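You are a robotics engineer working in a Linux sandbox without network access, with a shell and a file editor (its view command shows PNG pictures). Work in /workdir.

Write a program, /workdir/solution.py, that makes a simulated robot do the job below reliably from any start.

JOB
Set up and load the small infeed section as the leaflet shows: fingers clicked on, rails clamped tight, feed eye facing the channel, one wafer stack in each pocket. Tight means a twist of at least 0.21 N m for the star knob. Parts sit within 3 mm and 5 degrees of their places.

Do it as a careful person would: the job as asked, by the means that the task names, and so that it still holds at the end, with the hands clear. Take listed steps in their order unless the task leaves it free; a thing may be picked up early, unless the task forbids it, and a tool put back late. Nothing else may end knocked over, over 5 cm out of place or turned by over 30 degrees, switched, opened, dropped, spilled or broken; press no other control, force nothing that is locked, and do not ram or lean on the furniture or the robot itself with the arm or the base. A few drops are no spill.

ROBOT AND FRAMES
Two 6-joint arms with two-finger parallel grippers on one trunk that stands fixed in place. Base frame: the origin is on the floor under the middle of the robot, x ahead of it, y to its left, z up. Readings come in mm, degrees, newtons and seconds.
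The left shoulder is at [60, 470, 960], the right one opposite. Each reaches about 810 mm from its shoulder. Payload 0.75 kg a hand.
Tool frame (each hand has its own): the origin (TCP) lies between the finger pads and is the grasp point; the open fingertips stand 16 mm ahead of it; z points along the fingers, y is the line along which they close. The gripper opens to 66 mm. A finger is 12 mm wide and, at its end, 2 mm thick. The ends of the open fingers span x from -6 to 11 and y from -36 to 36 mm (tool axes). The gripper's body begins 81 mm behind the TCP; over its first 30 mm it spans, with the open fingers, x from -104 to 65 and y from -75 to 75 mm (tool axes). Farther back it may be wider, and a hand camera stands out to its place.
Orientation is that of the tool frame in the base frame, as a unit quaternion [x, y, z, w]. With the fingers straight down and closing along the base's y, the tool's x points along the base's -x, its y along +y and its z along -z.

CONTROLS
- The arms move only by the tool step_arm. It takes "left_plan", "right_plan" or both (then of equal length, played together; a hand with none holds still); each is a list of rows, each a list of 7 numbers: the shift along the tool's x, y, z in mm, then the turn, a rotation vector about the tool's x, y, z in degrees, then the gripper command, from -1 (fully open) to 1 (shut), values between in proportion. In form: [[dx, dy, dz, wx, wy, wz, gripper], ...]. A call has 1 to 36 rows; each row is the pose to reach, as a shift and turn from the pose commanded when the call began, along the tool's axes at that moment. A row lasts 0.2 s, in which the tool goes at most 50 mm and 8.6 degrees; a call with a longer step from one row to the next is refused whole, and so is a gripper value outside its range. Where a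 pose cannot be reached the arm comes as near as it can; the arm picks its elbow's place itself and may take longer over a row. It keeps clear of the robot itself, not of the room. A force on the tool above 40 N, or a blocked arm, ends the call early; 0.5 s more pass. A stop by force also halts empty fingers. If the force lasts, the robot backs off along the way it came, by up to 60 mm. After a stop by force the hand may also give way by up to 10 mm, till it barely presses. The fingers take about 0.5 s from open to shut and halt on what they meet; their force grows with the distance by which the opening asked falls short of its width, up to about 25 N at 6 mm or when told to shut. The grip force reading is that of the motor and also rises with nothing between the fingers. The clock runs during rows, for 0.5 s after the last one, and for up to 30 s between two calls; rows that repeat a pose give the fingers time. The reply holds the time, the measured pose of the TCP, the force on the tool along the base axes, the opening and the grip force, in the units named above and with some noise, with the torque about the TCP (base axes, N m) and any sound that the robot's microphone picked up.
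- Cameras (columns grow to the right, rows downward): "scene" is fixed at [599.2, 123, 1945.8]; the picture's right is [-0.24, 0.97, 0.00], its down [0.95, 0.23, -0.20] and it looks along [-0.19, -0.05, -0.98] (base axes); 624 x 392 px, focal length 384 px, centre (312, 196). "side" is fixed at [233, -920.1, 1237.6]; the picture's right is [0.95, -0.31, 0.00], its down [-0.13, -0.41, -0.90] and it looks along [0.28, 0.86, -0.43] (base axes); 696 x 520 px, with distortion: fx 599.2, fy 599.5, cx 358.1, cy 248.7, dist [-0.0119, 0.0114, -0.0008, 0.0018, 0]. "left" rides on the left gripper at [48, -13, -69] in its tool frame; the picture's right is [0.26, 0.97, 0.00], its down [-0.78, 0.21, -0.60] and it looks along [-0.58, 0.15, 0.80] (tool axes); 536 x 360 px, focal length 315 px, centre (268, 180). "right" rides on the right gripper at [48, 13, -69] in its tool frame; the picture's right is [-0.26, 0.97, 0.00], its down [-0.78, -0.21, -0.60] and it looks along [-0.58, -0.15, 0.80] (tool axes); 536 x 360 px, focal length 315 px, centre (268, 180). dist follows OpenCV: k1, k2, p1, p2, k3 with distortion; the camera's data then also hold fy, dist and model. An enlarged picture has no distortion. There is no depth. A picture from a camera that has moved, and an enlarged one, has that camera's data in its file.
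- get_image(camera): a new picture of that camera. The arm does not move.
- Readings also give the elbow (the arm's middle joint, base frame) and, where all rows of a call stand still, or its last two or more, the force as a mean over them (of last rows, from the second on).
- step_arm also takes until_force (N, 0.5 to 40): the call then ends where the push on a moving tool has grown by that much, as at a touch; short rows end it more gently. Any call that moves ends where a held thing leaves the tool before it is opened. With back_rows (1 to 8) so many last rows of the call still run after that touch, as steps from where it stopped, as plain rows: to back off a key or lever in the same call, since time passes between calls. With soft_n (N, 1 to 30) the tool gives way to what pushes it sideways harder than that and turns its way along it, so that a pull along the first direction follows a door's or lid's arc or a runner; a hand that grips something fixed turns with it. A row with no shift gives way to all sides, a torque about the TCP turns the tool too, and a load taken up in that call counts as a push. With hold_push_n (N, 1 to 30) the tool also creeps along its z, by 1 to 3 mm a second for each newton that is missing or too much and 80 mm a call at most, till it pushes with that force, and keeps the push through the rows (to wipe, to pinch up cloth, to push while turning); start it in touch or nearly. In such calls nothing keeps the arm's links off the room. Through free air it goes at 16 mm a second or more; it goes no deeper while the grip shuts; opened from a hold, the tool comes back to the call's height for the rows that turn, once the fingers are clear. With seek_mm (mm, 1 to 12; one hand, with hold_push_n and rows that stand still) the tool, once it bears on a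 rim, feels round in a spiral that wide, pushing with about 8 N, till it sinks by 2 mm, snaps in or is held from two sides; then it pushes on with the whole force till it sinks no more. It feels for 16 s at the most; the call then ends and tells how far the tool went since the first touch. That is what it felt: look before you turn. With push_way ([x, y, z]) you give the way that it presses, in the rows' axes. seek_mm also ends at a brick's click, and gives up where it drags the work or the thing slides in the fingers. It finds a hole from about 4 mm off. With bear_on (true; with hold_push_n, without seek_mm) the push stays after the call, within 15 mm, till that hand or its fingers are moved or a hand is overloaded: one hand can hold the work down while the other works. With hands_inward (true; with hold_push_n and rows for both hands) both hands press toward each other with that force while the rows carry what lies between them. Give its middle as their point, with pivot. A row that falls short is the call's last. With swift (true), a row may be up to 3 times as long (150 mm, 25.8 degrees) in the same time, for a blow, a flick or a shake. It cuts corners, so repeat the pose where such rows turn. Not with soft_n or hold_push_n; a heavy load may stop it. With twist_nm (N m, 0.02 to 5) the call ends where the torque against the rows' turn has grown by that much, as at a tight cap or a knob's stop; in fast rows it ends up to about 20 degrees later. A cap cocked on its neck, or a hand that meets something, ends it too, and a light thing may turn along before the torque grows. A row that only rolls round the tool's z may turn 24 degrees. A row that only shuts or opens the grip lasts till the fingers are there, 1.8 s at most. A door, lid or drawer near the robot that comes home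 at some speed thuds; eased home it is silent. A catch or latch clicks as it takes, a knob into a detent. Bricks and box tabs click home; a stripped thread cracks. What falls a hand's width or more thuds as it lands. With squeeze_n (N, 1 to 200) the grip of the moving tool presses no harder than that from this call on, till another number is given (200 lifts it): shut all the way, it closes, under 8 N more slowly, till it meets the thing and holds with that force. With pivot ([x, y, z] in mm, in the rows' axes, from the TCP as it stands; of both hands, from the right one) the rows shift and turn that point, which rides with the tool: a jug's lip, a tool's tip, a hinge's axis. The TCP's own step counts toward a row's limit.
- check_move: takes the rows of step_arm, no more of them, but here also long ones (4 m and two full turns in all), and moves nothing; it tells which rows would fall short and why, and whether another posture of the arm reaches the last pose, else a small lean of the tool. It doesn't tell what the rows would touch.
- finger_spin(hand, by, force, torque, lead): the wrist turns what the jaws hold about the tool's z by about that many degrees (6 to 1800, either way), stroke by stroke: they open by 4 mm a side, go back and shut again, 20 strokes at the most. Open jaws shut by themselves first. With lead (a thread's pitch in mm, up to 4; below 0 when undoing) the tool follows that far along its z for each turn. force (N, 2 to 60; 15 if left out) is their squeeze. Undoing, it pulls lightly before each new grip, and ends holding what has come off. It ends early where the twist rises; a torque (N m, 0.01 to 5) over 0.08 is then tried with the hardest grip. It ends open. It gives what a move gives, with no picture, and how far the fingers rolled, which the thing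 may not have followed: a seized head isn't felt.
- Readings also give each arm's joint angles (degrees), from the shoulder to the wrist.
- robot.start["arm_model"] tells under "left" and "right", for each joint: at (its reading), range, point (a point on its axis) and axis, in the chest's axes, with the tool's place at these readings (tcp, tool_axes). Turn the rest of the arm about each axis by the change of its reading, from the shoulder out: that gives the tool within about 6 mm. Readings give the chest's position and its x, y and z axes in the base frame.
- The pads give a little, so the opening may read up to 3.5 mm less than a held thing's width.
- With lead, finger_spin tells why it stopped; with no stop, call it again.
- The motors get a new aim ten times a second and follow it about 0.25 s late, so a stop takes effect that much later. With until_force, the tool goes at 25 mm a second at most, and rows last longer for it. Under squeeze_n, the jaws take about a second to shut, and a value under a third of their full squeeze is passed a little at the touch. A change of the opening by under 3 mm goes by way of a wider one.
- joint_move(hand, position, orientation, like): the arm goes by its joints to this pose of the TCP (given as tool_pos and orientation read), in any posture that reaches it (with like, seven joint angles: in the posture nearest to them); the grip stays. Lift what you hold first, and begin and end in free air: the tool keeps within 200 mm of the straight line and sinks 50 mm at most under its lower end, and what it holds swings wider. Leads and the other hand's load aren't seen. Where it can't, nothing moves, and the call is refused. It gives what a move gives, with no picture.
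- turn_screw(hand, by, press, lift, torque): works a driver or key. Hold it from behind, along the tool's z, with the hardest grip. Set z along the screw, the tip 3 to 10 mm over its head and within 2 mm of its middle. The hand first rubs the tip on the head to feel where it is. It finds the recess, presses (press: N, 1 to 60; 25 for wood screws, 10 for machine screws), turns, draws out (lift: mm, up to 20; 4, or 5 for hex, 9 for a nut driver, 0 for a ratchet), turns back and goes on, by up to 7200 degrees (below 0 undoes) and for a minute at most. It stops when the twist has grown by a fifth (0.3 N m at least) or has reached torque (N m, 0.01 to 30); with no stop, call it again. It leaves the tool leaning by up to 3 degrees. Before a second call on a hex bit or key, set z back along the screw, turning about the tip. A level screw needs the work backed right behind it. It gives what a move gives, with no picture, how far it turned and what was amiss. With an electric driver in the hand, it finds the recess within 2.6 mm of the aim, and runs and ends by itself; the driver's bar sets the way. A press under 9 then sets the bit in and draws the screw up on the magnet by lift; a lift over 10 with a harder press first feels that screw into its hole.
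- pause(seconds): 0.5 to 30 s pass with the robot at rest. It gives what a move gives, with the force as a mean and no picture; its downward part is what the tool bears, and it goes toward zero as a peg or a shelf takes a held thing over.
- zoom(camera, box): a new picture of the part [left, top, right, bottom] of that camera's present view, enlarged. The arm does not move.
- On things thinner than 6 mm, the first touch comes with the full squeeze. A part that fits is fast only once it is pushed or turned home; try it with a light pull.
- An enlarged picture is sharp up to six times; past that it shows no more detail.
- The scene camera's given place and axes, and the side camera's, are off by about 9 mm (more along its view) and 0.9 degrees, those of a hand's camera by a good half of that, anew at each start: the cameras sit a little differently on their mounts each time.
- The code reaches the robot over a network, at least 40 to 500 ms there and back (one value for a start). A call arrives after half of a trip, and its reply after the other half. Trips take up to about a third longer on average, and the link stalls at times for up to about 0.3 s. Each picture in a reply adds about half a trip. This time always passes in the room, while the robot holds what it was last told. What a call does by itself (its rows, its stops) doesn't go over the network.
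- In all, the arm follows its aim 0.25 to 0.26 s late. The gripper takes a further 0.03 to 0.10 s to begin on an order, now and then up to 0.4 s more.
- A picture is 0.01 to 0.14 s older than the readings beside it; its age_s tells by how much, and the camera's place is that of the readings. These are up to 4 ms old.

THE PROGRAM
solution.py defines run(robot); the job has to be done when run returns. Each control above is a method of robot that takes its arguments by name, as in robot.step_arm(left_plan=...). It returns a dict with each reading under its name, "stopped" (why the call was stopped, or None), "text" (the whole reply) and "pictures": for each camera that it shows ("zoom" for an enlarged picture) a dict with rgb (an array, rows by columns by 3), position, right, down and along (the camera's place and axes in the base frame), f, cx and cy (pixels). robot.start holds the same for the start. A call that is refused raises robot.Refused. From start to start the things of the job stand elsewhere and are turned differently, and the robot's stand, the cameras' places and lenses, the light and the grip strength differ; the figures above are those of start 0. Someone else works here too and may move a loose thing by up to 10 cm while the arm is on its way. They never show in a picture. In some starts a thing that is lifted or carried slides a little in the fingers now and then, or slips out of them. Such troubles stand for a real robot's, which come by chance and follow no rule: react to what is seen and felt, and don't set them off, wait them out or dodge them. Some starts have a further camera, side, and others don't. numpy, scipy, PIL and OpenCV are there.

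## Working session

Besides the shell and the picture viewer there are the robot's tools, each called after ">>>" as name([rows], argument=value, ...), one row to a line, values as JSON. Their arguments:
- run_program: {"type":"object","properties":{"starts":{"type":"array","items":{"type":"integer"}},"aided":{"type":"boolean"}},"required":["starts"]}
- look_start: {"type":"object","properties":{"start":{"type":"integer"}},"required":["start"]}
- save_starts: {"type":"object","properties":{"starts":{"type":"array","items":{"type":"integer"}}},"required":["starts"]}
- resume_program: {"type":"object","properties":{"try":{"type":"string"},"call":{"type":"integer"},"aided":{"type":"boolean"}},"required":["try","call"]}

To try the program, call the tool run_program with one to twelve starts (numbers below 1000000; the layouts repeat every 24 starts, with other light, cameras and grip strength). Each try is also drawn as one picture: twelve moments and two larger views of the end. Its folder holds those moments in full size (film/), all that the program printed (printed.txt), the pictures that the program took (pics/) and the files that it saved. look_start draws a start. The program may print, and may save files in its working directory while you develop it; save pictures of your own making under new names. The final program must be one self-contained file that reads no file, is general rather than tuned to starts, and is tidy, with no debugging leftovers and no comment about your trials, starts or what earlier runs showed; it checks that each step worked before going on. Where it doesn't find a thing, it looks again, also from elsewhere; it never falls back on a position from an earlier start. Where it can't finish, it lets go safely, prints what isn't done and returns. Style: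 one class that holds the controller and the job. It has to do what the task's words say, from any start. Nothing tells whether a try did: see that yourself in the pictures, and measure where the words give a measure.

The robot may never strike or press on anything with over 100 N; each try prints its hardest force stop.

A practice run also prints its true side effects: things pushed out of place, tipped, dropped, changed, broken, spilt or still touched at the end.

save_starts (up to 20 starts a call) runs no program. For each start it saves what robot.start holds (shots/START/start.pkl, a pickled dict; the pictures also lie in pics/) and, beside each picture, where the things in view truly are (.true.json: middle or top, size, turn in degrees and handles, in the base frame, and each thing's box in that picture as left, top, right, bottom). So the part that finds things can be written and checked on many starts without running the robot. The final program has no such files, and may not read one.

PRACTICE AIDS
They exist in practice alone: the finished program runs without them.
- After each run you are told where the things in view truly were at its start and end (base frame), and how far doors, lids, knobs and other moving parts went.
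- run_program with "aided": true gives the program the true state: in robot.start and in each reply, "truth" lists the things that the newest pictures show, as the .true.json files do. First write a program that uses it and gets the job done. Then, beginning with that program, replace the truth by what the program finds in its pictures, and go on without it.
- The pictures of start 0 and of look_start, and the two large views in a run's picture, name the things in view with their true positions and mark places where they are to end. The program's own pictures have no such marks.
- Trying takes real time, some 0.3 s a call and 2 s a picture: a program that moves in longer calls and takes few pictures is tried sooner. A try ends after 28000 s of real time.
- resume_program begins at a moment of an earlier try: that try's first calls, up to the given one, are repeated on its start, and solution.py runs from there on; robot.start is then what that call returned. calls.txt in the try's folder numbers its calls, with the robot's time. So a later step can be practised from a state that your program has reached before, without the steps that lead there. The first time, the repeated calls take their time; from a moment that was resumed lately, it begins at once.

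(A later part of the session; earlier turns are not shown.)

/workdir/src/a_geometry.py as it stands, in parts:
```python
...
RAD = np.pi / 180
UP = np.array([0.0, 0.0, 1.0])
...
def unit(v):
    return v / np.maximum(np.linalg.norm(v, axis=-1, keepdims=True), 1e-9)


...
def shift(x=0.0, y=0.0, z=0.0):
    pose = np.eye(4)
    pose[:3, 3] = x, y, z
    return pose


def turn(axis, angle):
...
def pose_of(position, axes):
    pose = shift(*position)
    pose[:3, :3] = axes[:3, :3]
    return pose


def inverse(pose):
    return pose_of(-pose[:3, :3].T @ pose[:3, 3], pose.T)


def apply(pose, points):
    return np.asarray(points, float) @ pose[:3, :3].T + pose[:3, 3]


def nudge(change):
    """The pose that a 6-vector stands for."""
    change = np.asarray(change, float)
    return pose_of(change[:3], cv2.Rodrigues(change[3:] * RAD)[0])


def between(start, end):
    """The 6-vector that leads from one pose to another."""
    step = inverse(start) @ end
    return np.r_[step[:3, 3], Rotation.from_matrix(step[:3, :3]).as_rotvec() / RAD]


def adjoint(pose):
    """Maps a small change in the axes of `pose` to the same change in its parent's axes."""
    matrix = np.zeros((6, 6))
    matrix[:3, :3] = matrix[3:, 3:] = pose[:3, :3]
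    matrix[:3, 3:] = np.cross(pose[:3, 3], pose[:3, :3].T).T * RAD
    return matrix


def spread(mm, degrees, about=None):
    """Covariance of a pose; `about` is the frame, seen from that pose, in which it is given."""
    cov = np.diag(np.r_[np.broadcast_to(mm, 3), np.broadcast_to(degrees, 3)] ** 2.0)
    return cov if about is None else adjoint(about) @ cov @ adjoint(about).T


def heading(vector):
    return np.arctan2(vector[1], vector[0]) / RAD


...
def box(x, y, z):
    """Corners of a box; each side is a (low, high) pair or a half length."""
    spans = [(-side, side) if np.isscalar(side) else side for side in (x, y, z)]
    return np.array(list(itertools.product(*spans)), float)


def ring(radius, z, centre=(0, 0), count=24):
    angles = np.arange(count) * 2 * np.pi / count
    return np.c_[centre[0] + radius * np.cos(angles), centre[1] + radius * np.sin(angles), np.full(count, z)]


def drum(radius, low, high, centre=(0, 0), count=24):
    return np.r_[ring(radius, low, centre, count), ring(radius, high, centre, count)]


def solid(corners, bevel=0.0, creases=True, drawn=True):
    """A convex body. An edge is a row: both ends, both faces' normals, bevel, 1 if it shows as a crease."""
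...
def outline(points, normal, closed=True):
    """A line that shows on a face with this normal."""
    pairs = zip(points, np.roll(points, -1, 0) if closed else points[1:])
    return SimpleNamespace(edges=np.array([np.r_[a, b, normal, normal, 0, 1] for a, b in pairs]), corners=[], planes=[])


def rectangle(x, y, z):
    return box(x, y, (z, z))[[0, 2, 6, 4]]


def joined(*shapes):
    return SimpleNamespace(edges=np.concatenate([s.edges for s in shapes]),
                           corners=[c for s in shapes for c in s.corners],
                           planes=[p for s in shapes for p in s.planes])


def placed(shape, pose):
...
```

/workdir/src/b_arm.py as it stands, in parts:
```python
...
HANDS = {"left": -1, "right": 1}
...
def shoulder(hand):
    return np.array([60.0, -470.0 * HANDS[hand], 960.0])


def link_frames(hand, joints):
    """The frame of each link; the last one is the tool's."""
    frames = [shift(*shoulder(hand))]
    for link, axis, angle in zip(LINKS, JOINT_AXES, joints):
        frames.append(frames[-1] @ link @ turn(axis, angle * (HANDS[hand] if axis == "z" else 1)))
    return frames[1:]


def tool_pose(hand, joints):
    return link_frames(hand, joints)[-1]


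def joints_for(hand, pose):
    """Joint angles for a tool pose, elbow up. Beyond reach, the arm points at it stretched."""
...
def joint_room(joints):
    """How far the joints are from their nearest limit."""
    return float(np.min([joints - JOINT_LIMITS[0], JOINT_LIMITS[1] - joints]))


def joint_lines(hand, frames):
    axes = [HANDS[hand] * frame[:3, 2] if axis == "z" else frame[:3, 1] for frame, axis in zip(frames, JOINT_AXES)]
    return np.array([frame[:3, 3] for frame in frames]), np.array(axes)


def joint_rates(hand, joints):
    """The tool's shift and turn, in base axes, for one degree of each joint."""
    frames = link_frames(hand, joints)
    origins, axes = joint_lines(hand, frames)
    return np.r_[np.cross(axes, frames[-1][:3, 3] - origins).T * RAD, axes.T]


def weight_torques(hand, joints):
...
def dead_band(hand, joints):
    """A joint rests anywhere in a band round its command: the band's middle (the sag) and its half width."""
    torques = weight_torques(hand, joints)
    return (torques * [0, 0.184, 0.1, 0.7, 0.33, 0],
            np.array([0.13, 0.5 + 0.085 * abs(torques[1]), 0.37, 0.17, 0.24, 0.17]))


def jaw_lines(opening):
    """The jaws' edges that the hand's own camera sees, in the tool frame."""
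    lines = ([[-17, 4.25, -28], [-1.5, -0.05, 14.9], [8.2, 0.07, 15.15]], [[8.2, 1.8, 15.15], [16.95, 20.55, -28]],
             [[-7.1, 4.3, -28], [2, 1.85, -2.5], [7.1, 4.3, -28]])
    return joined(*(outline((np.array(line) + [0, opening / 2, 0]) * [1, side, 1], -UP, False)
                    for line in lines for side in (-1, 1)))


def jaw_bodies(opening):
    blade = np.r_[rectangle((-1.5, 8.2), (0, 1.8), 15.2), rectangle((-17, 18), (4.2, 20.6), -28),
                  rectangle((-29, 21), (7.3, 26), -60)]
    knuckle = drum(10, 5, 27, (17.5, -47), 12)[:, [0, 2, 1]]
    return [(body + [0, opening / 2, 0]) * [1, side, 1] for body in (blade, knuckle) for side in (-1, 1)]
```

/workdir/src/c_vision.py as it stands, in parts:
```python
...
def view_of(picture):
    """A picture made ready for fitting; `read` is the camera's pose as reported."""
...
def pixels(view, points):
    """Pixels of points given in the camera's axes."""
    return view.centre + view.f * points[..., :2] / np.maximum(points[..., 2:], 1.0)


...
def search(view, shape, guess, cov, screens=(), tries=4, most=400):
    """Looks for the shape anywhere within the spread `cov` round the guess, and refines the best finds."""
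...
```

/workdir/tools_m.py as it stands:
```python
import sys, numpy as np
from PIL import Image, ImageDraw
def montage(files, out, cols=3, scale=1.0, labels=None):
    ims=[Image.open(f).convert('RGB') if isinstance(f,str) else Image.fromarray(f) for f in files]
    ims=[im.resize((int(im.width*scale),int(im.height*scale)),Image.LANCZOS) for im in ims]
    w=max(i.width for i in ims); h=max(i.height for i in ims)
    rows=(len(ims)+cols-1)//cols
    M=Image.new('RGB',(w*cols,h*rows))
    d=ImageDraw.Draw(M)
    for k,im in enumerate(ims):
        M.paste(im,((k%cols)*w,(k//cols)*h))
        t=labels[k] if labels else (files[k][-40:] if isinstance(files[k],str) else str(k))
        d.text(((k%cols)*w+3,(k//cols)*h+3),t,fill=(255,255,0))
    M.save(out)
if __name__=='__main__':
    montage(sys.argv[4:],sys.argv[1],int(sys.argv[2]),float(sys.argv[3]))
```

```bash
cd /workdir && cat $(ls -d runs/* | tail -1)/out.txt
```

```text
[ 40.36  39.35  66.36 -23.9   53.04  51.27]
relax [ 0.04 -0.06  0.15 -0.36 -0.27  0.28]
ramp -0.15 [-0.07 -0.02 -0.    0.22  0.15 -0.09] 6.3
ramp -0.10 [-0.03  0.06 -0.12  0.11  0.32  0.08] 7.2
ramp -0.05 [-0.07  0.04 -0.05  0.31  0.23 -0.03] 8.0
ramp 0.00 [0.03 0.09 0.24 0.22 0.14 0.19] 8.9
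ramp 0.05 [0.08 0.13 0.54 0.28 0.03 0.53] 9.8
ramp 0.10 [0.05 0.21 0.41 0.55 0.22 0.32] 10.7
ramp 0.15 [0.14 0.21 0.66 0.48 0.16 0.38] 11.6
ramp 0.20 [0.25 0.22 0.63 0.43 0.24 0.62] 12.5
ramp 0.25 [0.25 0.22 0.84 0.48 0.12 0.65] 13.5
ramp 0.30 [0.34 0.22 0.92 0.47 0.03 0.54] 14.4
ramp 0.35 [0.34 0.25 0.88 0.89 0.38 0.51] 15.2
ramp 0.40 [0.36 0.26 0.9  0.88 0.36 0.54] 16.1
ramp 0.45 [0.57 0.23 1.13 0.77 0.23 0.75] 17.1
ramp 0.50 [0.69 0.48 0.95 0.48 0.63 0.93] 17.9
ramp 0.55 [0.75 0.53 0.94 0.43 0.64 1.14] 18.8
ramp 0.60 [0.69 0.6  1.02 0.9  0.54 1.02] 19.6
ramp 0.65 [0.7  0.56 1.2  0.88 0.4  0.97] 20.5
ramp 0.70 [0.74 0.65 1.11 0.87 0.59 1.1 ] 21.3
ramp 0.75 [0.77 1.05 1.04 1.03 1.2  1.11] 22.2
ramp 0.80 [0.86 1.3  0.69 1.16 1.37 0.97] 23.0
ramp 0.85 [0.96 1.26 0.74 1.14 1.38 0.96] 23.9
ramp 0.90 [1.02 1.21 1.09 1.04 1.12 1.17] 24.8
ramp -0.15 [-0.09 -0.04  0.12 -0.27  0.    0.05] 26.5
ramp -0.10 [-0.11 -0.01  0.42 -0.23 -0.27  0.01] 27.4
ramp -0.05 [-0.14  0.01  0.44 -0.09 -0.26  0.27] 28.2
ramp 0.00 [-0.03  0.1   0.34 -0.14  0.2   0.31] 29.1
ramp 0.05 [ 0.    0.12  0.56 -0.19  0.15  0.41] 30.1
ramp 0.10 [ 0.04  0.07  0.73 -0.13 -0.06  0.36] 31.0
ramp 0.15 [ 0.06  0.02  0.87  0.23 -0.14  0.36] 31.8
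ramp 0.20 [0.06 0.13 0.74 0.26 0.04 0.31] 32.7
ramp 0.25 [ 0.22  0.13  0.94  0.17 -0.11  0.46] 33.6
ramp 0.30 [0.39 0.27 0.76 0.05 0.07 0.64] 34.4
ramp 0.35 [0.35 0.28 0.82 0.34 0.44 0.28] 35.3
ramp 0.40 [0.4  0.32 0.84 0.2  0.51 0.52] 36.2
ramp 0.45 [0.42 0.31 0.94 0.39 0.41 0.37] 37.1
ramp 0.50 [0.42 0.34 1.07 0.52 0.44 0.56] 37.9
ramp 0.55 [0.51 0.37 1.09 0.46 0.44 0.8 ] 38.8
ramp 0.60 [0.55 0.64 1.02 0.72 0.91 0.66] 39.6
ramp 0.65 [0.56 0.68 1.02 0.71 0.89 0.68] 40.5
ramp 0.70 [0.73 0.73 0.97 0.67 0.93 0.75] 41.4
ramp 0.75 [0.74 0.75 1.   0.73 0.8  0.77] 42.2
ramp 0.80 [0.81 1.11 0.77 0.98 1.32 0.63] 43.1
ramp 0.85 [0.81 1.11 0.83 0.96 1.27 0.66] 44.0
ramp 0.90 [0.92 1.11 0.87 0.93 1.25 0.68] 44.9
plain [ 0.02  0.    0.06  0.09 -0.02  0.09] [0.09 0.13 0.27 0.14 0.26 0.19] xyz [-0.47 -0.24 -0.51] [0.62 0.85 0.65]
dither [-0.03 -0.   -0.04  0.19  0.05  0.02] [0.05 0.13 0.11 0.13 0.15 0.16] xyz [-0.14 -0.05  0.02] [0.56 0.73 1.62]
dither2 [-0.02 -0.03  0.05  0.12 -0.01  0.07] [0.06 0.35 0.24 0.14 0.18 0.2 ] xyz [-0.26  0.05 -0.06] [0.89 0.37 3.77]
```

```bash
cd /workdir && python - <<'E'
s=open('src/b_arm.py').read()
s=s.replace('''GIVE = ''','''CAMERA_MOUNTS = {"left": nudge([47.9, -12.6, -69.4, -31.17, -23.99, 72.40]),
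                 "right": nudge([47.6, 12.5, -70.1, -25.70, -33.37, 100.77])}
# Likely size of an arm's errors: its joints' zeros, their flex for each N m, the tool's pose, the camera's pose.
ERROR_SIZES = np.r_[1.2, 1.2, 1.2, 3, 3, 3, 0.01, 0.04, 0.1, 0.4, 0.5, 0.3, [1.2] * 3, [0.6] * 3, 3, 3, 6, [0.4] * 3]
GIVE = ''')
open('src/b_arm.py','w').write(s)
E
cat > src/b2_parts.py <<'E'
# ---------------------------------------------------------------------------- the parts

TABLE = 740.0
G = dict(W=74.5,Lh=260,H=44.2,slot=8.5,Hp=31,sx=46.5,sy=156,sh=72.2,pitch=80,ph=29.5,px=86.7,py=-39.5,pH=61.3,pw=10.8,pl=14.2,Wb=73.3,cw=7.5,cl=13.6,sr=3.7,ty=206,tw=9,tx=92.8,th=3,cap=252,pegh=35,pegw=2.7,epw=2.5,epl=5.3,eph=66.5,
  fl=12,fw=7.5,fh=11,ft=4.5,fp=7.5,fH=49,kR=15,kr=4,kh=15,kH=27,kb=8.5,ex=10,ey=13,eh=30,lr=5,lz=18,lx=1.5,rl=250,rw=20,rh=18,rr=5,wl=26,wr=24)


def make_shape(g, kind):
    G = SimpleNamespace(**g)
    if kind == "finger":
        return placed(joined(solid(box(G.fl, G.fw, (0, G.fh)), 0.5), solid(box(G.ft, G.fp, (G.fh, G.fH)), 1.0)), shift(z=-24.5))
    if kind == "knob":
        lobes = [solid(drum(G.kr, G.kh, G.kH, c[:2], 12), creases=False) for c in ring(G.kR - G.kr, 0, count=7)]
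        return placed(joined(*lobes, solid(drum(G.kR - 3, G.kh, G.kH + .01), drawn=False), solid(drum(G.kb, 0, G.kh + 1), creases=False)), shift(z=-13.5))
    if kind == "eye":
        return placed(joined(solid(box(G.ex, G.ey, (0, G.eh)), 1.0), outline(ring(G.lr, G.ex + G.lx, (0, G.lz))[:, [2, 0, 1]], [1, 0, 0])), shift(z=-15))
    if kind == "rail":
        return placed(joined(solid(box(G.rl, G.rw, (0, G.rh))), *(outline(ring(G.rr, G.rh, (x, 0)), UP) for x in (-G.sy, G.sy))), shift(z=-9))
    if kind == "stack":
        return solid(drum(G.wr, -G.wl, G.wl, count=32)[:, [2, 0, 1]])
    S = []
    for s in (-1, 1):
        S.append(solid(box(sorted((s*G.slot,s*G.W)),G.Lh,(G.Hp,G.H))))
        for t in (-1, 1):
            S.append(solid(drum(G.sr,G.H-2,G.sh,(s*G.sx,t*G.sy),16),creases=False))
            S.append(solid(box(sorted((s*70,s*G.tx)),(t*G.ty-G.tw,t*G.ty+G.tw),(0,G.th)),creases=False))
        S.append(solid(box(G.Wb,sorted((s*G.cap,s*G.Lh)),(0,G.Hp))))
    S.append(solid(box(G.Wb,G.cap+2,(0,G.ph-1)),creases=False))
    S.append(solid(box((G.px-G.pw,G.px+G.pw),(G.py-G.pl,G.py+G.pl),(0,G.pH))))
    S.append(solid(box((G.px-G.epw,G.px+G.epw),(G.py-G.epl,G.py+G.epl),(G.pH,G.eph)),creases=False))
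    for i in range(-3, 4):
        y = i*G.pitch
        S.append(outline(rectangle(G.cw,(y-G.cl,y+G.cl),G.ph),UP))
        S.append(solid(box(G.pegw,(y-G.pegw,y+G.pegw),(G.ph,G.pegh)),creases=False))
    return joined(*S)


BED = make_shape(G, "bed")


E
cat > src/d_control.py <<'E'
def mask_out(view, bodies, pose, margin=3):
    """Marks what these convex bodies, given by their corners, cover in the picture."""
    for corners in bodies:
        hull = cv2.convexHull(np.clip(pixels(view, apply(pose, corners)), -2e4, 2e4).astype(np.int32))
        cv2.fillConvexPoly(view.covered, hull, 1)
        cv2.polylines(view.covered, [hull], True, 1, 2 * margin)


def rough_bed(view):
    """The bed's middle to a few centimetres, by its yellow carriers and red post, and a score for that find."""
    x, y = np.meshgrid(np.arange(200, 900, 2.0), np.arange(-700, 700, 2.0), indexing="ij")

    def colours(height):
        uv = pixels(view, apply(inverse(view.pose), np.dstack([x, y, np.full_like(x, TABLE + height)])))
        return np.moveaxis(cv2.remap(view.rgb, uv.astype(np.float32), None, cv2.INTER_LINEAR) + 12, -1, 0)

    def patch(image, size, at=(0, 0)):
        return np.roll(cv2.blur(image, (size[1] // 2 | 1, size[0] // 2 | 1)), [-int(a) // 2 for a in at], (0, 1))

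    r, g, b = colours(40)
    yellow, blue = np.clip((np.minimum(r, 1.15 * g) - b) / r - 0.2, 0, 0.3), np.clip((b - r) / b - 0.08, 0, 0.15)
    r, g, b = colours(60)
    red = np.clip((r - np.maximum(g, b)) / r - 0.15, 0, 0.3)
    score = (sum(patch(yellow, (16, 26), (0, 80 * k)) for k in range(-3, 4)) + 3 * patch(red, (22, 28), (88, -40))
             - 30 * patch(blue, (150, 520)))
    best = np.argmax(score)
    return shift(x.flat[best], y.flat[best], TABLE), float(score.flat[best])


class Infeed:
    """The controller and the job."""

    def __init__(self, robot):
        self.robot = robot
        self.arms = [SimpleNamespace(name=hand, grip=-1.0, errors=np.zeros(24), way=np.zeros(6), sag=np.zeros(6), part=None,
                                     columns=slice(6 + 24 * k, 30 + 24 * k), aim_known=False)
                     for k, hand in enumerate(HANDS)]
        self.note(robot.start)
        for arm in self.arms:
            arm.aim = tool_pose(arm.name, arm.joints)
        self.sightings = []
        self.bed = self.bed_guess = None
        self.error_sizes = np.r_[20, 20, 1, 0.05, 0.05, 2, ERROR_SIZES, ERROR_SIZES]
        self.doubt = np.diag(self.error_sizes ** 2)

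    # ------------------------------------------------------------------------ readings

    def note(self, reply):
        self.reply = reply
        for arm in self.arms:
            joints = np.delete(reply[arm.name + "_joint angles"], 2)
            rates = joint_rates(arm.name, joints)[:3]
            rest = reply[arm.name + "_tool_pos"] - tool_pose(arm.name, joints)[:3, 3]
            arm.joints = joints + rates.T @ np.linalg.solve(rates @ rates.T + 5 * np.eye(3), rest)
            arm.opening = reply[arm.name + "_opening"]

    def true_joints(self, arm, joints):
        return joints + arm.errors[:6] + arm.errors[6:12] * weight_torques(arm.name, joints)

    def tool(self, arm, joints=None):
        """Where the tool truly is at these joint readings."""
        joints = self.true_joints(arm, arm.joints if joints is None else joints)
        return tool_pose(arm.name, joints) @ nudge(arm.errors[12:18])

    def mount(self, arm):
        return CAMERA_MOUNTS[arm.name] @ nudge(arm.errors[18:])

    def joints_at(self, arm, pose):
        """The joint readings at which the tool truly has this pose."""
        joints = joints_for(arm.name, pose @ inverse(nudge(arm.errors[12:18]))) - arm.errors[:6]
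        return joints - arm.errors[6:12] * weight_torques(arm.name, joints)

    # ------------------------------------------------------------------------ moving

    def play(self, plans, **options):
        """Sends each arm through its list of commanded poses; tells whether it got to the end."""
        moves = [list(map(between, [arm.aim, *aims], aims)) for arm, aims in plans]
        sizes = np.linalg.norm(np.reshape(moves, (len(plans), -1, 2, 3)), axis=-1) / [48, 8.2]
        pieces = np.maximum(1, np.ceil(sizes.max((0, 2)))).astype(int)
        rows = [[start @ nudge(move * (k + 1) / count) for start, move, count in zip([arm.aim, *aims], steps, pieces)
                 for k in range(count)] for (arm, aims), steps in zip(plans, moves)]
        for first in range(0, len(rows[0]), 36):
            orders = {}
            for (arm, _), aims in zip(plans, rows):
                aims = aims[first:first + 36]
                orders[arm.name + "_plan"] = [[*between(arm.aim, aim).tolist(), float(arm.grip)] for aim in aims]
                arm.aim = aims[-1]
            self.note(self.robot.step_arm(**orders, **options))
            if self.reply["stopped"] or "out of reach" in self.reply["text"] or "hold_push_n" in options:
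                for arm, _ in plans:
                    arm.aim, arm.aim_known = self.aims_for(arm, [arm.joints])[0], False
                return False
        return True

    def aims_for(self, arm, path, force=(0, 0, 0)):
        """Commanded poses that lead the joints along the path in spite of sag and friction, pressing with `force`."""
        aims = []
        for before, joints in zip([arm.joints, *path], path):
            arm.way = np.clip(arm.way + (joints - before) / 0.05, -1, 1)
            sag, slack = dead_band(arm.name, joints)
            press = GIVE * (np.asarray(force) @ joint_rates(arm.name, joints)[:3]) / RAD / 1000
            aims.append(tool_pose(arm.name, joints - sag - arm.sag + arm.way * slack + press))
        return aims

    def follow(self, *paths, **options):
        """Moves each arm along its path of joint readings and leaves it at ease."""
        plans = []
        for arm, path in paths:
            aims = self.aims_for(arm, [*path, path[-1], path[-1]])
            arm.way, arm.joints = np.zeros(6), path[-1]
            plans.append((arm, aims + self.aims_for(arm, path[-1:])))
        return self.play(plans, **options)

    def line(self, arm, start, goal, pace):
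        """Joint readings along a straight way at `pace` mm a row, slowing down at its end."""
        move = between(start, goal)
        count = int(max(np.linalg.norm(move[:3]), 4 * np.linalg.norm(move[3:])) / pace) + 1
        shares = np.r_[np.arange(1, count), count - 0.35, count] / count
        return [self.joints_at(arm, start @ nudge(move * share)) for share in shares]

    def glide(self, arm, goal, pace=20.0, **options):
        return self.follow((arm, self.line(arm, self.tool(arm), goal, pace)), **options)

    def settle(self, arm, goal, within=(0.6, 0.6, 1.5), tries=4):
        """Corrects the tool's place until it is within so many mm of the goal along each base axis."""
        for _ in range(tries):
            miss = goal[:3, 3] - self.tool(arm)[:3, 3]
            if np.linalg.norm(miss / within) < 1:
                return True
            self.follow((arm, [self.joints_at(arm, goal)]))
        return False

    def find_aim(self, arm):
        """After a call that ended early, a move by the joints makes the commanded pose known again."""
        if not arm.aim_known:
            arm.way = np.zeros(6)
            aim = self.aims_for(arm, [arm.joints])[0]
            self.note(self.robot.joint_move(
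                hand=arm.name, position=aim[:3, 3].tolist(), like=np.insert(arm.joints, 2, 0).tolist(),
                orientation=Rotation.from_matrix(aim[:3, :3]).as_quat().tolist()))
            arm.aim, arm.aim_known = aim, True

    def set_jaws(self, arm, opening, rows=2, **options):
        arm.grip = float(np.clip(1 - opening / 33, -1, 1))
        self.play([(arm, [arm.aim] * rows)], **options)

    def travel(self, arm, goal, height=900):
        self.find_aim(arm)
        here = self.tool(arm)
        ends = [shift(z=max(0, height - pose[2, 3])) @ pose for pose in (here, goal)]
        first, last = (self.joints_at(arm, pose) for pose in ends)
        count = int(np.linalg.norm((last - first) * [1.6, 1.8, 1.5, 1, 1, 1]) / 7) + 1
        over = [self.tool(arm, joints) for joints in np.linspace(first, last, count + 1)[1:]]
        path = [self.joints_at(arm, shift(z=max(0, height - pose[2, 3])) @ pose) for pose in over]
        path = self.line(arm, here, ends[0], 30) + path + self.line(arm, ends[1], goal, 20)
        return self.follow((arm, path))

    # ------------------------------------------------------------------------ looking

    def look(self, arm, at=None, size=100.0):
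        """A picture from the hand's camera, enlarged to show `size` mm round the point `at`."""
        if at is None:
            view = arm.wide = view_of(self.robot.get_image(camera=arm.name)["pictures"][arm.name])
        else:
            seen = apply(inverse(self.tool(arm) @ self.mount(arm)), at)
            half = arm.wide.size / 2 * np.clip(size * arm.wide.f / seen[2] / arm.wide.size[1], 1 / 6, 0.9)
            middle = np.clip(pixels(arm.wide, seen), half, arm.wide.size - half)
            frame = np.r_[middle - half, middle + half].astype(int).tolist()
            view = view_of(self.robot.zoom(camera=arm.name, box=frame)["pictures"]["zoom"])
        view.joints = joints_for(arm.name, view.read @ inverse(CAMERA_MOUNTS[arm.name]))
        view.arm, view.pose = arm, self.tool(arm, view.joints) @ self.mount(arm)
        mask_out(view, jaw_bodies(arm.opening), inverse(self.mount(arm)), int(view.f / 70))
        return view

    def expected(self, arm, joints):
        """The pose of the bed (or, with no joints, of the jaws) in the hand's camera, and its rates by the errors."""
        rates = np.zeros((6, len(self.error_sizes)))
        own = rates[:, arm.columns]
        if joints is None:
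            own[:, 18:] = -adjoint(self.mount(arm))
            return inverse(self.mount(arm)), rates
        frames = [inverse(self.bed) @ frame for frame in link_frames(arm.name, self.true_joints(arm, joints))]
        origins, axes = joint_lines(arm.name, frames)
        tool = frames[-1] @ nudge(arm.errors[12:18])
        camera = tool @ self.mount(arm)
        by_joint = np.r_[np.cross(origins, axes).T * RAD, axes.T]
        own[:] = -np.c_[by_joint, by_joint * weight_torques(arm.name, joints), adjoint(tool), adjoint(camera)]
        rates[:, :6] = np.eye(6)
        return inverse(camera), rates

    def learn(self, arm, joints, fit, blur):
        """Takes in one more sighting and works out the bed's pose and the arms' errors from all of them."""
        soften = np.linalg.inv(2 * np.eye(6) + fit.weight @ blur)
        self.sightings.append(SimpleNamespace(arm=arm, joints=joints, pose=fit.pose, weight=soften @ fit.weight,
                                              pull=soften @ fit.pull))
        for _ in range(3 if len(self.sightings) < 24 else 1):
            weight = np.diag(self.error_sizes ** -2.0)
            pull = -weight @ np.concatenate([between(self.bed_guess, self.bed), *(a.errors for a in self.arms)])
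            for seen in self.sightings:
                pose, rates = self.expected(seen.arm, seen.joints)
                tug = seen.pull - seen.weight @ between(seen.pose, pose)
                seen.misfit = tug @ np.linalg.solve(seen.weight + 0.01 * np.eye(6), tug)
                trust = 1 / np.sqrt(1 + seen.misfit / 20)
                weight += trust * rates.T @ seen.weight @ rates
                pull += trust * rates.T @ tug
            self.doubt = np.linalg.inv(weight)
            change = self.doubt @ pull
            self.bed = self.bed @ nudge(change[:6])
            for each in self.arms:
                each.errors = each.errors + change[each.columns]

    def sight_jaws(self, arm):
        view = self.look(arm)
        view.covered[:] = 0
        guess, rates = self.expected(arm, None)
        fit = search(view, jaw_lines(arm.opening), guess, rates @ self.doubt @ rates.T + spread(0.5, 0.1))
        if fit.support > 0.6:
            self.learn(arm, None, fit, spread(0.1, 0.1))
        return fit

    def sight_bed(self, view):
        guess, rates = self.expected(view.arm, view.joints)
        blur = spread(0.5, 0.15, inverse(guess))
        fit = search(view, BED, guess, rates @ self.doubt @ rates.T + 4 * blur)
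        if fit.support > 0.5 and fit.count > 60:
            self.learn(view.arm, view.joints, fit, blur)
        return fit

    def viewpoints(self, arm, target, distance, lowest=880):
        """Tool poses from which the hand's camera has a free view of the target, each with its joint readings."""
        spot = apply(self.mount(arm), distance * unit(np.array([0, -0.27, 1])))
        outward = heading(target - shoulder(arm.name))
        found = []
        for swing, tilt, roll in itertools.product((-45, 0, 45), (-25, -10, 15, 35), range(-150, 151, 30)):
            axes = turn("z", outward + swing) @ turn("y", 180 - tilt) @ turn("z", roll)
            pose = pose_of(target - axes[:3, :3] @ spot, axes)
            joints = self.joints_at(arm, pose)
            if joint_room(joints) > 6 and abs(joints[3]) < 80 and min(pose[2, 3], apply(pose, [-130, 0, -100])[2]) > lowest:
                found.append((pose, joints))
        return found

    def calibrate(self, arm):
        """Looks at the jaws, and at the bed from those poses that tell most about the arm's errors."""
        for opening in (20, 40, 66):
            self.set_jaws(arm, opening)
            self.sight_jaws(arm)
        for k in range(8):
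            target = apply(self.bed, [0, -HANDS[arm.name] * (190, 110)[k % 2], 45])
            choices = self.viewpoints(arm, target, (330, 260, 230, 200)[min(k, 3)], 930 if k == 0 else 865)

            def gain(choice):
                pose, rates = self.expected(arm, choice[1])
                return np.linalg.slogdet(spread(0.7, 0.2, inverse(pose)) + rates @ self.doubt @ rates.T)[1]

            self.travel(arm, max(choices, key=gain)[0], 940 if k == 0 else 900)
            self.sight_bed(self.look(arm))

    def rest(self, arm):
        self.travel(arm, self.tool(arm, np.array([0, -15, 100, 0, 90, 0.0])))
E
cat > dev/debug.py <<'E'

import pickle, time, traceback
np.set_printoptions(precision=2, suppress=True, linewidth=220)
_out = open('out.txt', 'w')
def P(*a): print(*a, file=_out, flush=True)
def draw(view, fits, scale=1):
    im = cv2.resize(view.rgb.astype(np.uint8), None, fx=scale, fy=scale, interpolation=cv2.INTER_CUBIC)
    for fit in fits:
        if not fit.count: continue
        uv = (pixels(view, apply(fit.pose, fit.points)) + .5) * scale - .5
        for p, m in zip(uv, fit.met): cv2.circle(im, (int(p[0] * 16), int(p[1] * 16)), 16, (0, 255, 0) if m else (255, 0, 255), -1, cv2.LINE_AA, 4)
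    return im
def slim(view, **kw):
    return dict(rgb=view.rgb.astype(np.uint8), f=view.f, cx=view.centre[0] + .5, cy=view.centre[1] + .5, position=view.read[:3, 3], right=view.read[:3, 0], down=view.read[:3, 1], along=view.read[:3, 2],
                pose=view.pose, covered=np.packbits(view.covered > 0), hand=view.arm.name if view.arm else None, joints=getattr(view, 'joints', None), **kw)
def extra(reply):
    return [l for l in reply['text'].split('\n') if not l.startswith(('left_', 'right_', 'chest', 'time_s')) and 'joints allow' not in l]
E
cat > dev/e1.py <<'E'
class Dev(Infeed):
    def sight_bed(self, view):
        before = self.expected(view.arm, view.joints)[0]
        fit = super().sight_bed(view)
        M = inverse(self.mount(view.arm))
        P('bed', view.arm.name, round(fit.support, 2), fit.count, 'pred err', between(inverse(before) @ M, inverse(fit.pose) @ M), 'q', view.joints.round(), 'dq', view.joints - view.arm.joints, tool_pose(view.arm.name,view.joints)[:3,3]-self.reply[view.arm.name+'_tool_pos'])
        self.data.append(slim(view, kind='bed', fit=fit.pose))
        return fit
def run(robot):
    s = Dev(robot); s.data = []
    try:
        for arm in s.arms: s.rest(arm)
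        r = robot.get_image(camera='scene'); truth = r['truth']
        v = view_of(r['pictures']['scene']); v.pose = v.read
        s.bed, sc = rough_bed(v); s.bed_guess = s.bed; P(s.bed[:3, 3], sc)
        for arm in s.arms:
            s.calibrate(arm); s.rest(arm); P(between(np.eye(4), s.bed), arm.errors, s.reply['time_s'])
        rng = np.random.default_rng(int(s.bed[0, 3]))
        for arm in s.arms:
            sg = -HANDS[arm.name]
            for tgt in ([0, 240 * sg, 35], [0, 160 * sg, 35], [0, 80 * sg, 35], [0, 0, 35], [46, 156 * sg, 60], [-46, 156 * sg, 60], [87, -40, 60], [-70, 220 * sg, 30]):
                t = apply(s.bed, tgt)
                for d in (130, 160, 200, 250):
                    V = s.viewpoints(arm, t, d, 842)
                    if len(V) > 3: break
                for k in rng.choice(len(V), 2, replace=False) if len(V) > 1 else []:
                    s.travel(arm, V[k][0], 870); P('miss', s.tool(arm)[:3, 3] - V[k][0][:3, 3])
                    s.sight_bed(s.look(arm)); s.data.append(slim(s.look(arm, t, 70), kind='bedzoom'))
            for th in truth:
                t = np.array(th['middle'])
                if 'rail' in th['name']: t = t + [0, 190 * sg, 0]
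                elif t[1] * sg < 0: continue
                for d in (150, 260):
                    V = s.viewpoints(arm, t, d, 830)
                    if not V: continue
                    s.travel(arm, V[rng.integers(len(V))][0], 870)
                    s.data.append(slim(s.look(arm), kind='wide')); s.data.append(slim(s.look(arm, t, 90), kind='zoom', thing=th))
            s.rest(arm)
        P(between(np.eye(4), s.bed), [a.errors for a in s.arms], np.array([x.misfit for x in s.sightings]).round())
    except Exception: P(traceback.format_exc())
    pickle.dump(dict(data=s.data, truth=truth, bed=s.bed, errors=[a.errors for a in s.arms]), open('data.pkl', 'wb'))
E
cat > mk.sh <<'E'
#!/bin/bash
# usage: mk.sh [dev files...]  -> solution.py
cd /workdir
cat src/a_geometry.py src/b_arm.py src/b2_parts.py src/c*.py src/d*.py src/e*.py "$@" > solution.py 2>/dev/null
python -c "compile(open('solution.py').read(),'s','exec')"
E
chmod +x mk.sh; ./mk.sh dev/debug.py dev/e1.py; head -c 600 shots/0/pics/000_scene.true.json
```

```text
{"time_s": 0.0, "things": [{"name": "short guide rail", "centre": [377.0, -34.0, 749.0], "size": [500.0, 40.0, 18.0], "yaw": -94.0, "tilt": 0, "foot_top_z": [740.0, 758.0], "box": [204, 161, 359, 219]}, {"name": "short guide rail", "centre": [459.0, 10.0, 749.0], "size": [500.0, 40.0, 18.0], "yaw": -90.0, "tilt": 0, "foot_top_z": [740.0, 758.0], "box": [209, 193, 368, 244]}, {"name": "small wafer stack", "centre": [578.0, -315.0, 764.0], "size": [52.0, 48.0, 48.0], "yaw": -43.0, "tilt": 0, "foot_top_z": [740.0, 788.0], "box": [164, 219, 188, 241]}, {"name": "small wafer stack", "centre": [478.
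```

```bash
cd /workdir && sed -i "s/th\['middle'\]/th['centre']/" dev/e1.py && ./mk.sh dev/debug.py dev/e1.py
```

```text
(no output)
```

>>> run_program(starts=[6], aided=true)

```text
start 6: the program ran to its end; ended at 544 s after 222 calls; force stops 0; side effects: none; picture: runs/012_start6/film.png
truly, at the start (base frame, mm): short guide rail middle [271.0, -31.0, 749.0], turned -92.0 degrees; short guide rail middle [371.0, -101.0, 749.0], turned -90.0 degrees; small wafer stack middle [319.0, -418.0, 764.0], turned -24.0 degrees; small wafer stack middle [291.0, -550.0, 764.0], turned -59.0 degrees; small wafer stack middle [720.0, -446.0, 764.0], turned 161.0 degrees; small wafer stack middle [378.0, -538.0, 764.0], turned 98.0 degrees; small wafer stack middle [480.0, -536.0, 764.0], turned 73.0 degrees; small wafer stack middle [477.0, -426.0, 764.0], turned -174.0 degrees; pusher finger middle [267.0, 434.0, 764.0], turned 110.0 degrees; pusher finger middle [482.0, 262.0, 764.0], turned 62.0 degrees; pusher finger middle [416.0, 357.0, 764.0], turned -121.0 degrees; pusher finger middle [371.0, 268.0, 764.0], turned -161.0 degrees; pusher finger middle [553.0, 429.0, 764.0], turned -110.0 degrees; pusher finger middle [507.0, 464.0, 764.0], turned 118.0 degrees; pusher finger middle [352.0, 377.0, 764.0], turned -162.0 degrees; star knob middle [644.0, 153.0, 753.0], turned -56.0 degrees
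truly, at the end (base frame, mm): short guide rail middle [271.0, -31.0, 749.0], turned -92.0 degrees; short guide rail middle [371.0, -101.0, 749.0], turned -90.0 degrees; small wafer stack middle [319.0, -418.0, 764.0], turned -24.0 degrees; small wafer stack middle [291.0, -550.0, 764.0], turned -59.0 degrees; small wafer stack middle [720.0, -446.0, 764.0], turned 161.0 degrees; small wafer stack middle [378.0, -538.0, 764.0], turned 98.0 degrees; small wafer stack middle [480.0, -536.0, 764.0], turned 73.0 degrees; small wafer stack middle [477.0, -426.0, 764.0], turned -174.0 degrees; pusher finger middle [267.0, 434.0, 764.0], turned 110.0 degrees; pusher finger middle [482.0, 262.0, 764.0], turned 62.0 degrees; pusher finger middle [416.0, 357.0, 764.0], turned -121.0 degrees; pusher finger middle [371.0, 268.0, 764.0], turned -161.0 degrees; pusher finger middle [553.0, 429.0, 764.0], turned -110.0 degrees; pusher finger middle [507.0, 464.0, 764.0], turned 118.0 degrees; pusher finger middle [352.0, 377.0, 764.0], turned -162.0 degrees; star knob middle [644.0, 153.0, 753.0], turned -56.0 degrees
```

```bash
cd /workdir; cut -c1-230 $(ls -d runs/* | tail -1)/out.txt | (head -44; echo ...; tail -14)
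```

```text
[502. -92. 740.] 1.288313388824463
bed left 0.58 272 pred err [-4.24 20.21  3.6  -1.73 -1.26 -2.65] q [  25.   44.   35.   13.   93. -148.] dq [-0.02 -0.11  0.2   0.03 -0.01  0.07] [-0.37  0.28 -0.06]
bed left 0.75 182 pred err [-1.17  1.45  1.8  -0.2   0.29 -0.18] q [ 65.  31.  84. -41.  56.  53.] dq [-0.03 -0.01 -0.05  0.15  0.06 -0.08] [-0.02  0.06  0.08]
bed left 0.69 209 pred err [-0.4  -0.04  0.91  0.    0.02 -0.14] q [24. 27. 88. 36. 52. 68.] dq [-0.03 -0.06 -0.01 -0.12  0.14  0.14] [-0.21  0.53  0.38]
bed left 0.73 242 pred err [ 0.77  0.05  0.5   0.11 -0.08  0.02] q [  58.   39.   71.  -39.   54. -137.] dq [-0.02 -0.11  0.16  0.14 -0.02 -0.04] [-0.44  0.51 -0.13]
bed left 0.66 268 pred err [-0.38 -0.74  0.18 -0.03 -0.09 -0.05] q [ 37.  19. 112.   3.  14. -99.] dq [-0.02 -0.04  0.05  0.19  0.06 -0.08] [-0.38  0.22 -0.1 ]
bed left 0.68 228 pred err [-0.11 -0.14  0.57  0.    0.02 -0.06] q [33. 38. 74. 35. 53. 41.] dq [-0.04  0.03 -0.04  0.03  0.1   0.09] [ 0.03  0.25 -0.08]
bed left 0.76 253 pred err [ 0.25 -0.25 -0.04 -0.04 -0.1   0.02] q [ 24.  27.  96.  41.  46. -61.] dq [-0.02 -0.02  0.   -0.02  0.09  0.17] [-0.14  0.21  0.08]
bed left 0.64 211 pred err [-0.64  0.13  0.44  0.01  0.01 -0.  ] q [ 51.  56.  33. -14.  81. 140.] dq [-0.03 -0.12  0.37  0.04 -0.11  0.05] [-0.24  0.66 -0.91]
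[496.03 -76.83 740.19   0.01   0.    -0.64] [ -0.01   0.02   0.09   2.24   0.33   2.21   0.    -0.    -0.01  -0.19   0.05   0.     0.21  -0.25   0.5   -0.05  -0.17  -0.09   4.56   0.46 -11.76  -0.3    0.22  -0.  ] 100.0
bed right 0.66 271 pred err [-3.09 14.65  5.34 -1.02  1.38  0.45] q [  12.   44.   34.    6.  111. -117.] dq [-0.1   0.13 -0.28 -0.01  0.27 -0.01] [ 0.07 -1.04  0.26]
bed right 0.87 172 pred err [-4.49  0.39  0.6   0.29 -0.19  0.52] q [ 58.  16. 109. -43.  51.  69.] dq [-0.13 -0.04  0.04  0.09 -0.1  -0.13] [ 0.38 -0.5  -0.07]
bed right 0.63 260 pred err [-2.18 -0.13  0.49  0.04 -0.48 -0.19] q [  4.  18. 101.  43.  52. 121.] dq [-0.06  0.08 -0.28 -0.21  0.25  0.29] [ 0.68 -0.52  0.53]
bed right 0.67 289 pred err [ 0.06  0.18  0.2   0.02 -0.    0.03] q [  34.   53.   35.   -5.   97. -134.] dq [-0.13 -0.1   0.14  0.1   0.03 -0.03] [ 0.05 -1.09  0.21]
bed right 0.78 263 pred err [ 0.17  0.41  0.8  -0.36  0.17 -0.01] q [  5.  15. 117.  51.  43. -70.] dq [-0.1   0.01 -0.11 -0.17  0.2   0.21] [ 0.15 -0.55  0.32]
bed right 0.72 276 pred err [ 0.39 -0.57 -0.05  0.19  0.11 -0.04] q [  29.   14.  115.    9.   16. -160.] dq [-0.18  0.01 -0.15  0.53  0.26 -0.55] [ 0.65 -0.68  0.38]
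bed right 0.79 217 pred err [ 0.28 -0.39 -0.07  0.05 -0.01  0.13] q [ 36.  56.  37. -12. 107.  55.] dq [-0.09 -0.2   0.41  0.05 -0.17 -0.05] [-0.11 -0.91 -0.11]
bed right 0.81 232 pred err [-0.1   0.3  -0.07 -0.03  0.13  0.1 ] q [  49.   26.   95.  -40.   49. -154.] dq [-0.17 -0.08 -0.01  0.26 -0.   -0.3 ] [ 0.51 -0.87  0.39]
[503.31 -70.78 740.71  -0.01  -0.     0.07] [ 0.7   0.52 -0.46 -1.87  0.84 -0.06  0.    0.   -0.03  0.32 -0.05 -0.01 -0.72  0.11  0.75  0.06  0.01 -0.   -2.69  4.69 -4.12 -0.15 -0.29 -0.02] 195.3
miss [-0.21  1.35 -0.49]
bed left 0.78 261 pred err [ 0.11  0.2  -0.23  0.13 -0.06 -0.03] q [30. 35. 82. 12. 54.  0.] dq [ 0.01 -0.04  0.11  0.02  0.05 -0.01] [-0.7   0.13 -0.18]
miss [ 0.21 -0.15  0.09]
bed left 0.78 201 pred err [-0.32  0.29  0.39 -0.05  0.12  0.05] q [36. 58. 38. -2. 94. 28.] dq [ 0.02 -0.01  0.06  0.01  0.04  0.  ] [-0.41  0.02 -0.18]
miss [-0.09 -0.49  0.33]
bed left 0.67 227 pred err [-0.26  0.03  0.13  0.03 -0.06 -0.01] q [ 37.  44.  65.  11.  61. -27.] dq [-0.   -0.03  0.07  0.03  0.01  0.02] [-0.29  0.16  0.01]
miss [ 0.46 -0.25 -0.12]
bed left 0.63 227 pred err [ 0.17  0.04  0.2  -0.   -0.13  0.03] q [ 36.  44.  66.  11.  61. -57.] dq [-0.05 -0.06  0.12  0.07  0.03 -0.02] [-0.3   0.57 -0.03]
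miss [-0.41  1.69 -1.38]
bed left 0.73 224 pred err [-0.3   0.01  0.36  0.03  0.08 -0.04] q [47. 54. 46. -2. 65. 58.] dq [-0.02 -0.04  0.02  0.07  0.13  0.01] [-0.31  0.35  0.19]
miss [ 0.16 -0.23 -2.19]
bed left 0.76 249 pred err [-0.13 -0.26 -0.33  0.01 -0.06  0.05] q [48. 54. 47. -2. 64. 28.] dq [ 0.   -0.03  0.1   0.04 -0.01 -0.01] [-0.39  0.2  -0.3 ]
miss [-0.76 -0.72 -0.3 ]
bed left 0.71 283 pred err [-0.   -0.02 -0.14 -0.09  0.11 -0.01] q [  50.   43.   67.   -0.   34. -155.] dq [-0.01 -0.06  0.09  0.1   0.06 -0.02] [-0.35  0.29 -0.04]
miss [-0.06 -0.8   2.55]
bed left 0.83 191 pred err [-0.53  0.21 -0.07  0.16 -0.05  0.  ] q [ 64.  55.  46. -36.  62.   8.] dq [ 0.01 -0.13  0.14  0.12  0.02  0.03] [-0.61  0.25  0.36]
miss [-0.83 -0.48  1.68]
bed left 0.61 239 pred err [-0.06  0.23 -0.13 -0.05 -0.02  0.11] q [ 36.  56.  42.   9.  73. -83.] dq [ 0.01 -0.06  0.14  0.02  0.02  0.02] [-0.55  0.12 -0.15]
miss [-0.41  0.07  0.32]
bed left 0.69 231 pred err [ 0.05  0.7   0.78 -0.06  0.06 -0.02] q [ 43.  58.  38. -14.  74.  78.] dq [-0.   -0.03  0.02  0.02  0.01  0.01] [-0.04 -0.05  0.22]
miss [-0.37  0.34 -1.81]
bed left 0.77 214 pred err [ 0.2  -0.09  0.11  0.16  0.   -0.05] q [ 44.  60.  34.  -2.  96. 147.] dq [ 0.02 -0.11  0.18  0.06  0.01 -0.02] [-0.63  0.04  0.21]
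miss [ 0.63 -0.25  5.25]
bed left 0.93 120 pred err [ 0.25 -0.13  0.55 -0.    0.2  -0.02] q [  45.   58.   36.   -2.   95. -152.] dq [-0.04 -0.12  0.06  0.09  0.15 -0.03] [-0.31  0.46  0.98]
miss [ 0.13 -1.71  1.51]
...
.15] [ 0.15 -0.76  0.17]
miss [ 0.53 -1.22  0.58]
bed right 0.7 180 pred err [-0.28 -0.45  0.15  0.1   0.01  0.18] q [33. 56. 42.  2. 67. 60.] dq [-0.07 -0.04  0.06  0.06  0.06 -0.03] [-0.05 -0.68  0.04]
miss [0.57 0.47 1.84]
bed right 0.78 280 pred err [-0.24 -0.15  0.01  0.09 -0.03  0.03] q [  33.   54.   45.    2.   65. -120.] dq [-0.11  0.01 -0.09  0.11  0.2  -0.15] [ 0.19 -0.88  0.21]
miss [ 0.23 -0.81  0.12]
bed right 0.87 151 pred err [ 0.43 -0.47 -0.13  0.13  0.07  0.08] q [ 25.  13. 118.   1.  33. 150.] dq [-0.17  0.   -0.17  0.16  0.27 -0.25] [ 0.57 -0.7   0.64]
miss [0.06 0.15 0.4 ]
bed right 0.75 205 pred err [ 0.36  0.07 -0.09 -0.01 -0.    0.02] q [26. 30. 90.  2. 69. 61.] dq [-0.04 -0.    0.01 -0.    0.04 -0.05] [-0.05 -0.34  0.02]
[503.9  -70.92 741.    -0.02  -0.03   0.1 ] [array([ -0.84,  -0.14,   0.24,   2.27,   0.26,   2.1 ,   0.  ,   0.  ,  -0.03,  -0.26,   0.07,   0.01,   0.17,  -0.05,   0.93,  -0.02,  -0.17,  -0.08,   4.56,   0.45, -11.73,  -0.29,   
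```

```bash
cd /workdir && cat > dev/load.py <<'E'
import pickle,time,sys,glob,os
for f in sorted(glob.glob('/workdir/src/a*.py'))+['/workdir/src/b_arm.py','/workdir/src/b2_parts.py']+sorted(glob.glob('/workdir/src/c*.py')): exec(compile(open(f).read(),f,'exec'))
exec(compile(''.join(open(f).read() for f in sorted(glob.glob('/workdir/src/[de]*.py'))),'cls','exec'))
sys.path[:0]=['/workdir','/workdir/dev']
from tools_m import montage
exec(open('/workdir/dev/debug.py').read().replace("open('out.txt', 'w')","sys.stdout"))
def unslim(d):
    v=view_of(d); v.pose=d['pose']; v.covered=np.unpackbits(d['covered'])[:v.covered.size].reshape(v.covered.shape).copy(); v.arm=None; return v
E
cat > dev/t8.py <<'E'
exec(open('dev/load.py').read())
D=pickle.load(open('runs/012_start6/data.pkl','rb'))
Z=[d for d in D['data'] if d['kind']=='zoom']; BZ=[d for d in D['data'] if d['kind']=='bedzoom']; W=[d for d in D['data'] if d['kind']=='wide']
print(len(Z),len(BZ),len(D['data']))
montage([d['rgb'] for d in Z[::4]]+[d['rgb'] for d in BZ[::4]]+[d['rgb'] for d in W[5::8]],'tmp/m1.png',4,.8)
E
python dev/t8.py
```

```text
18 32 116
```

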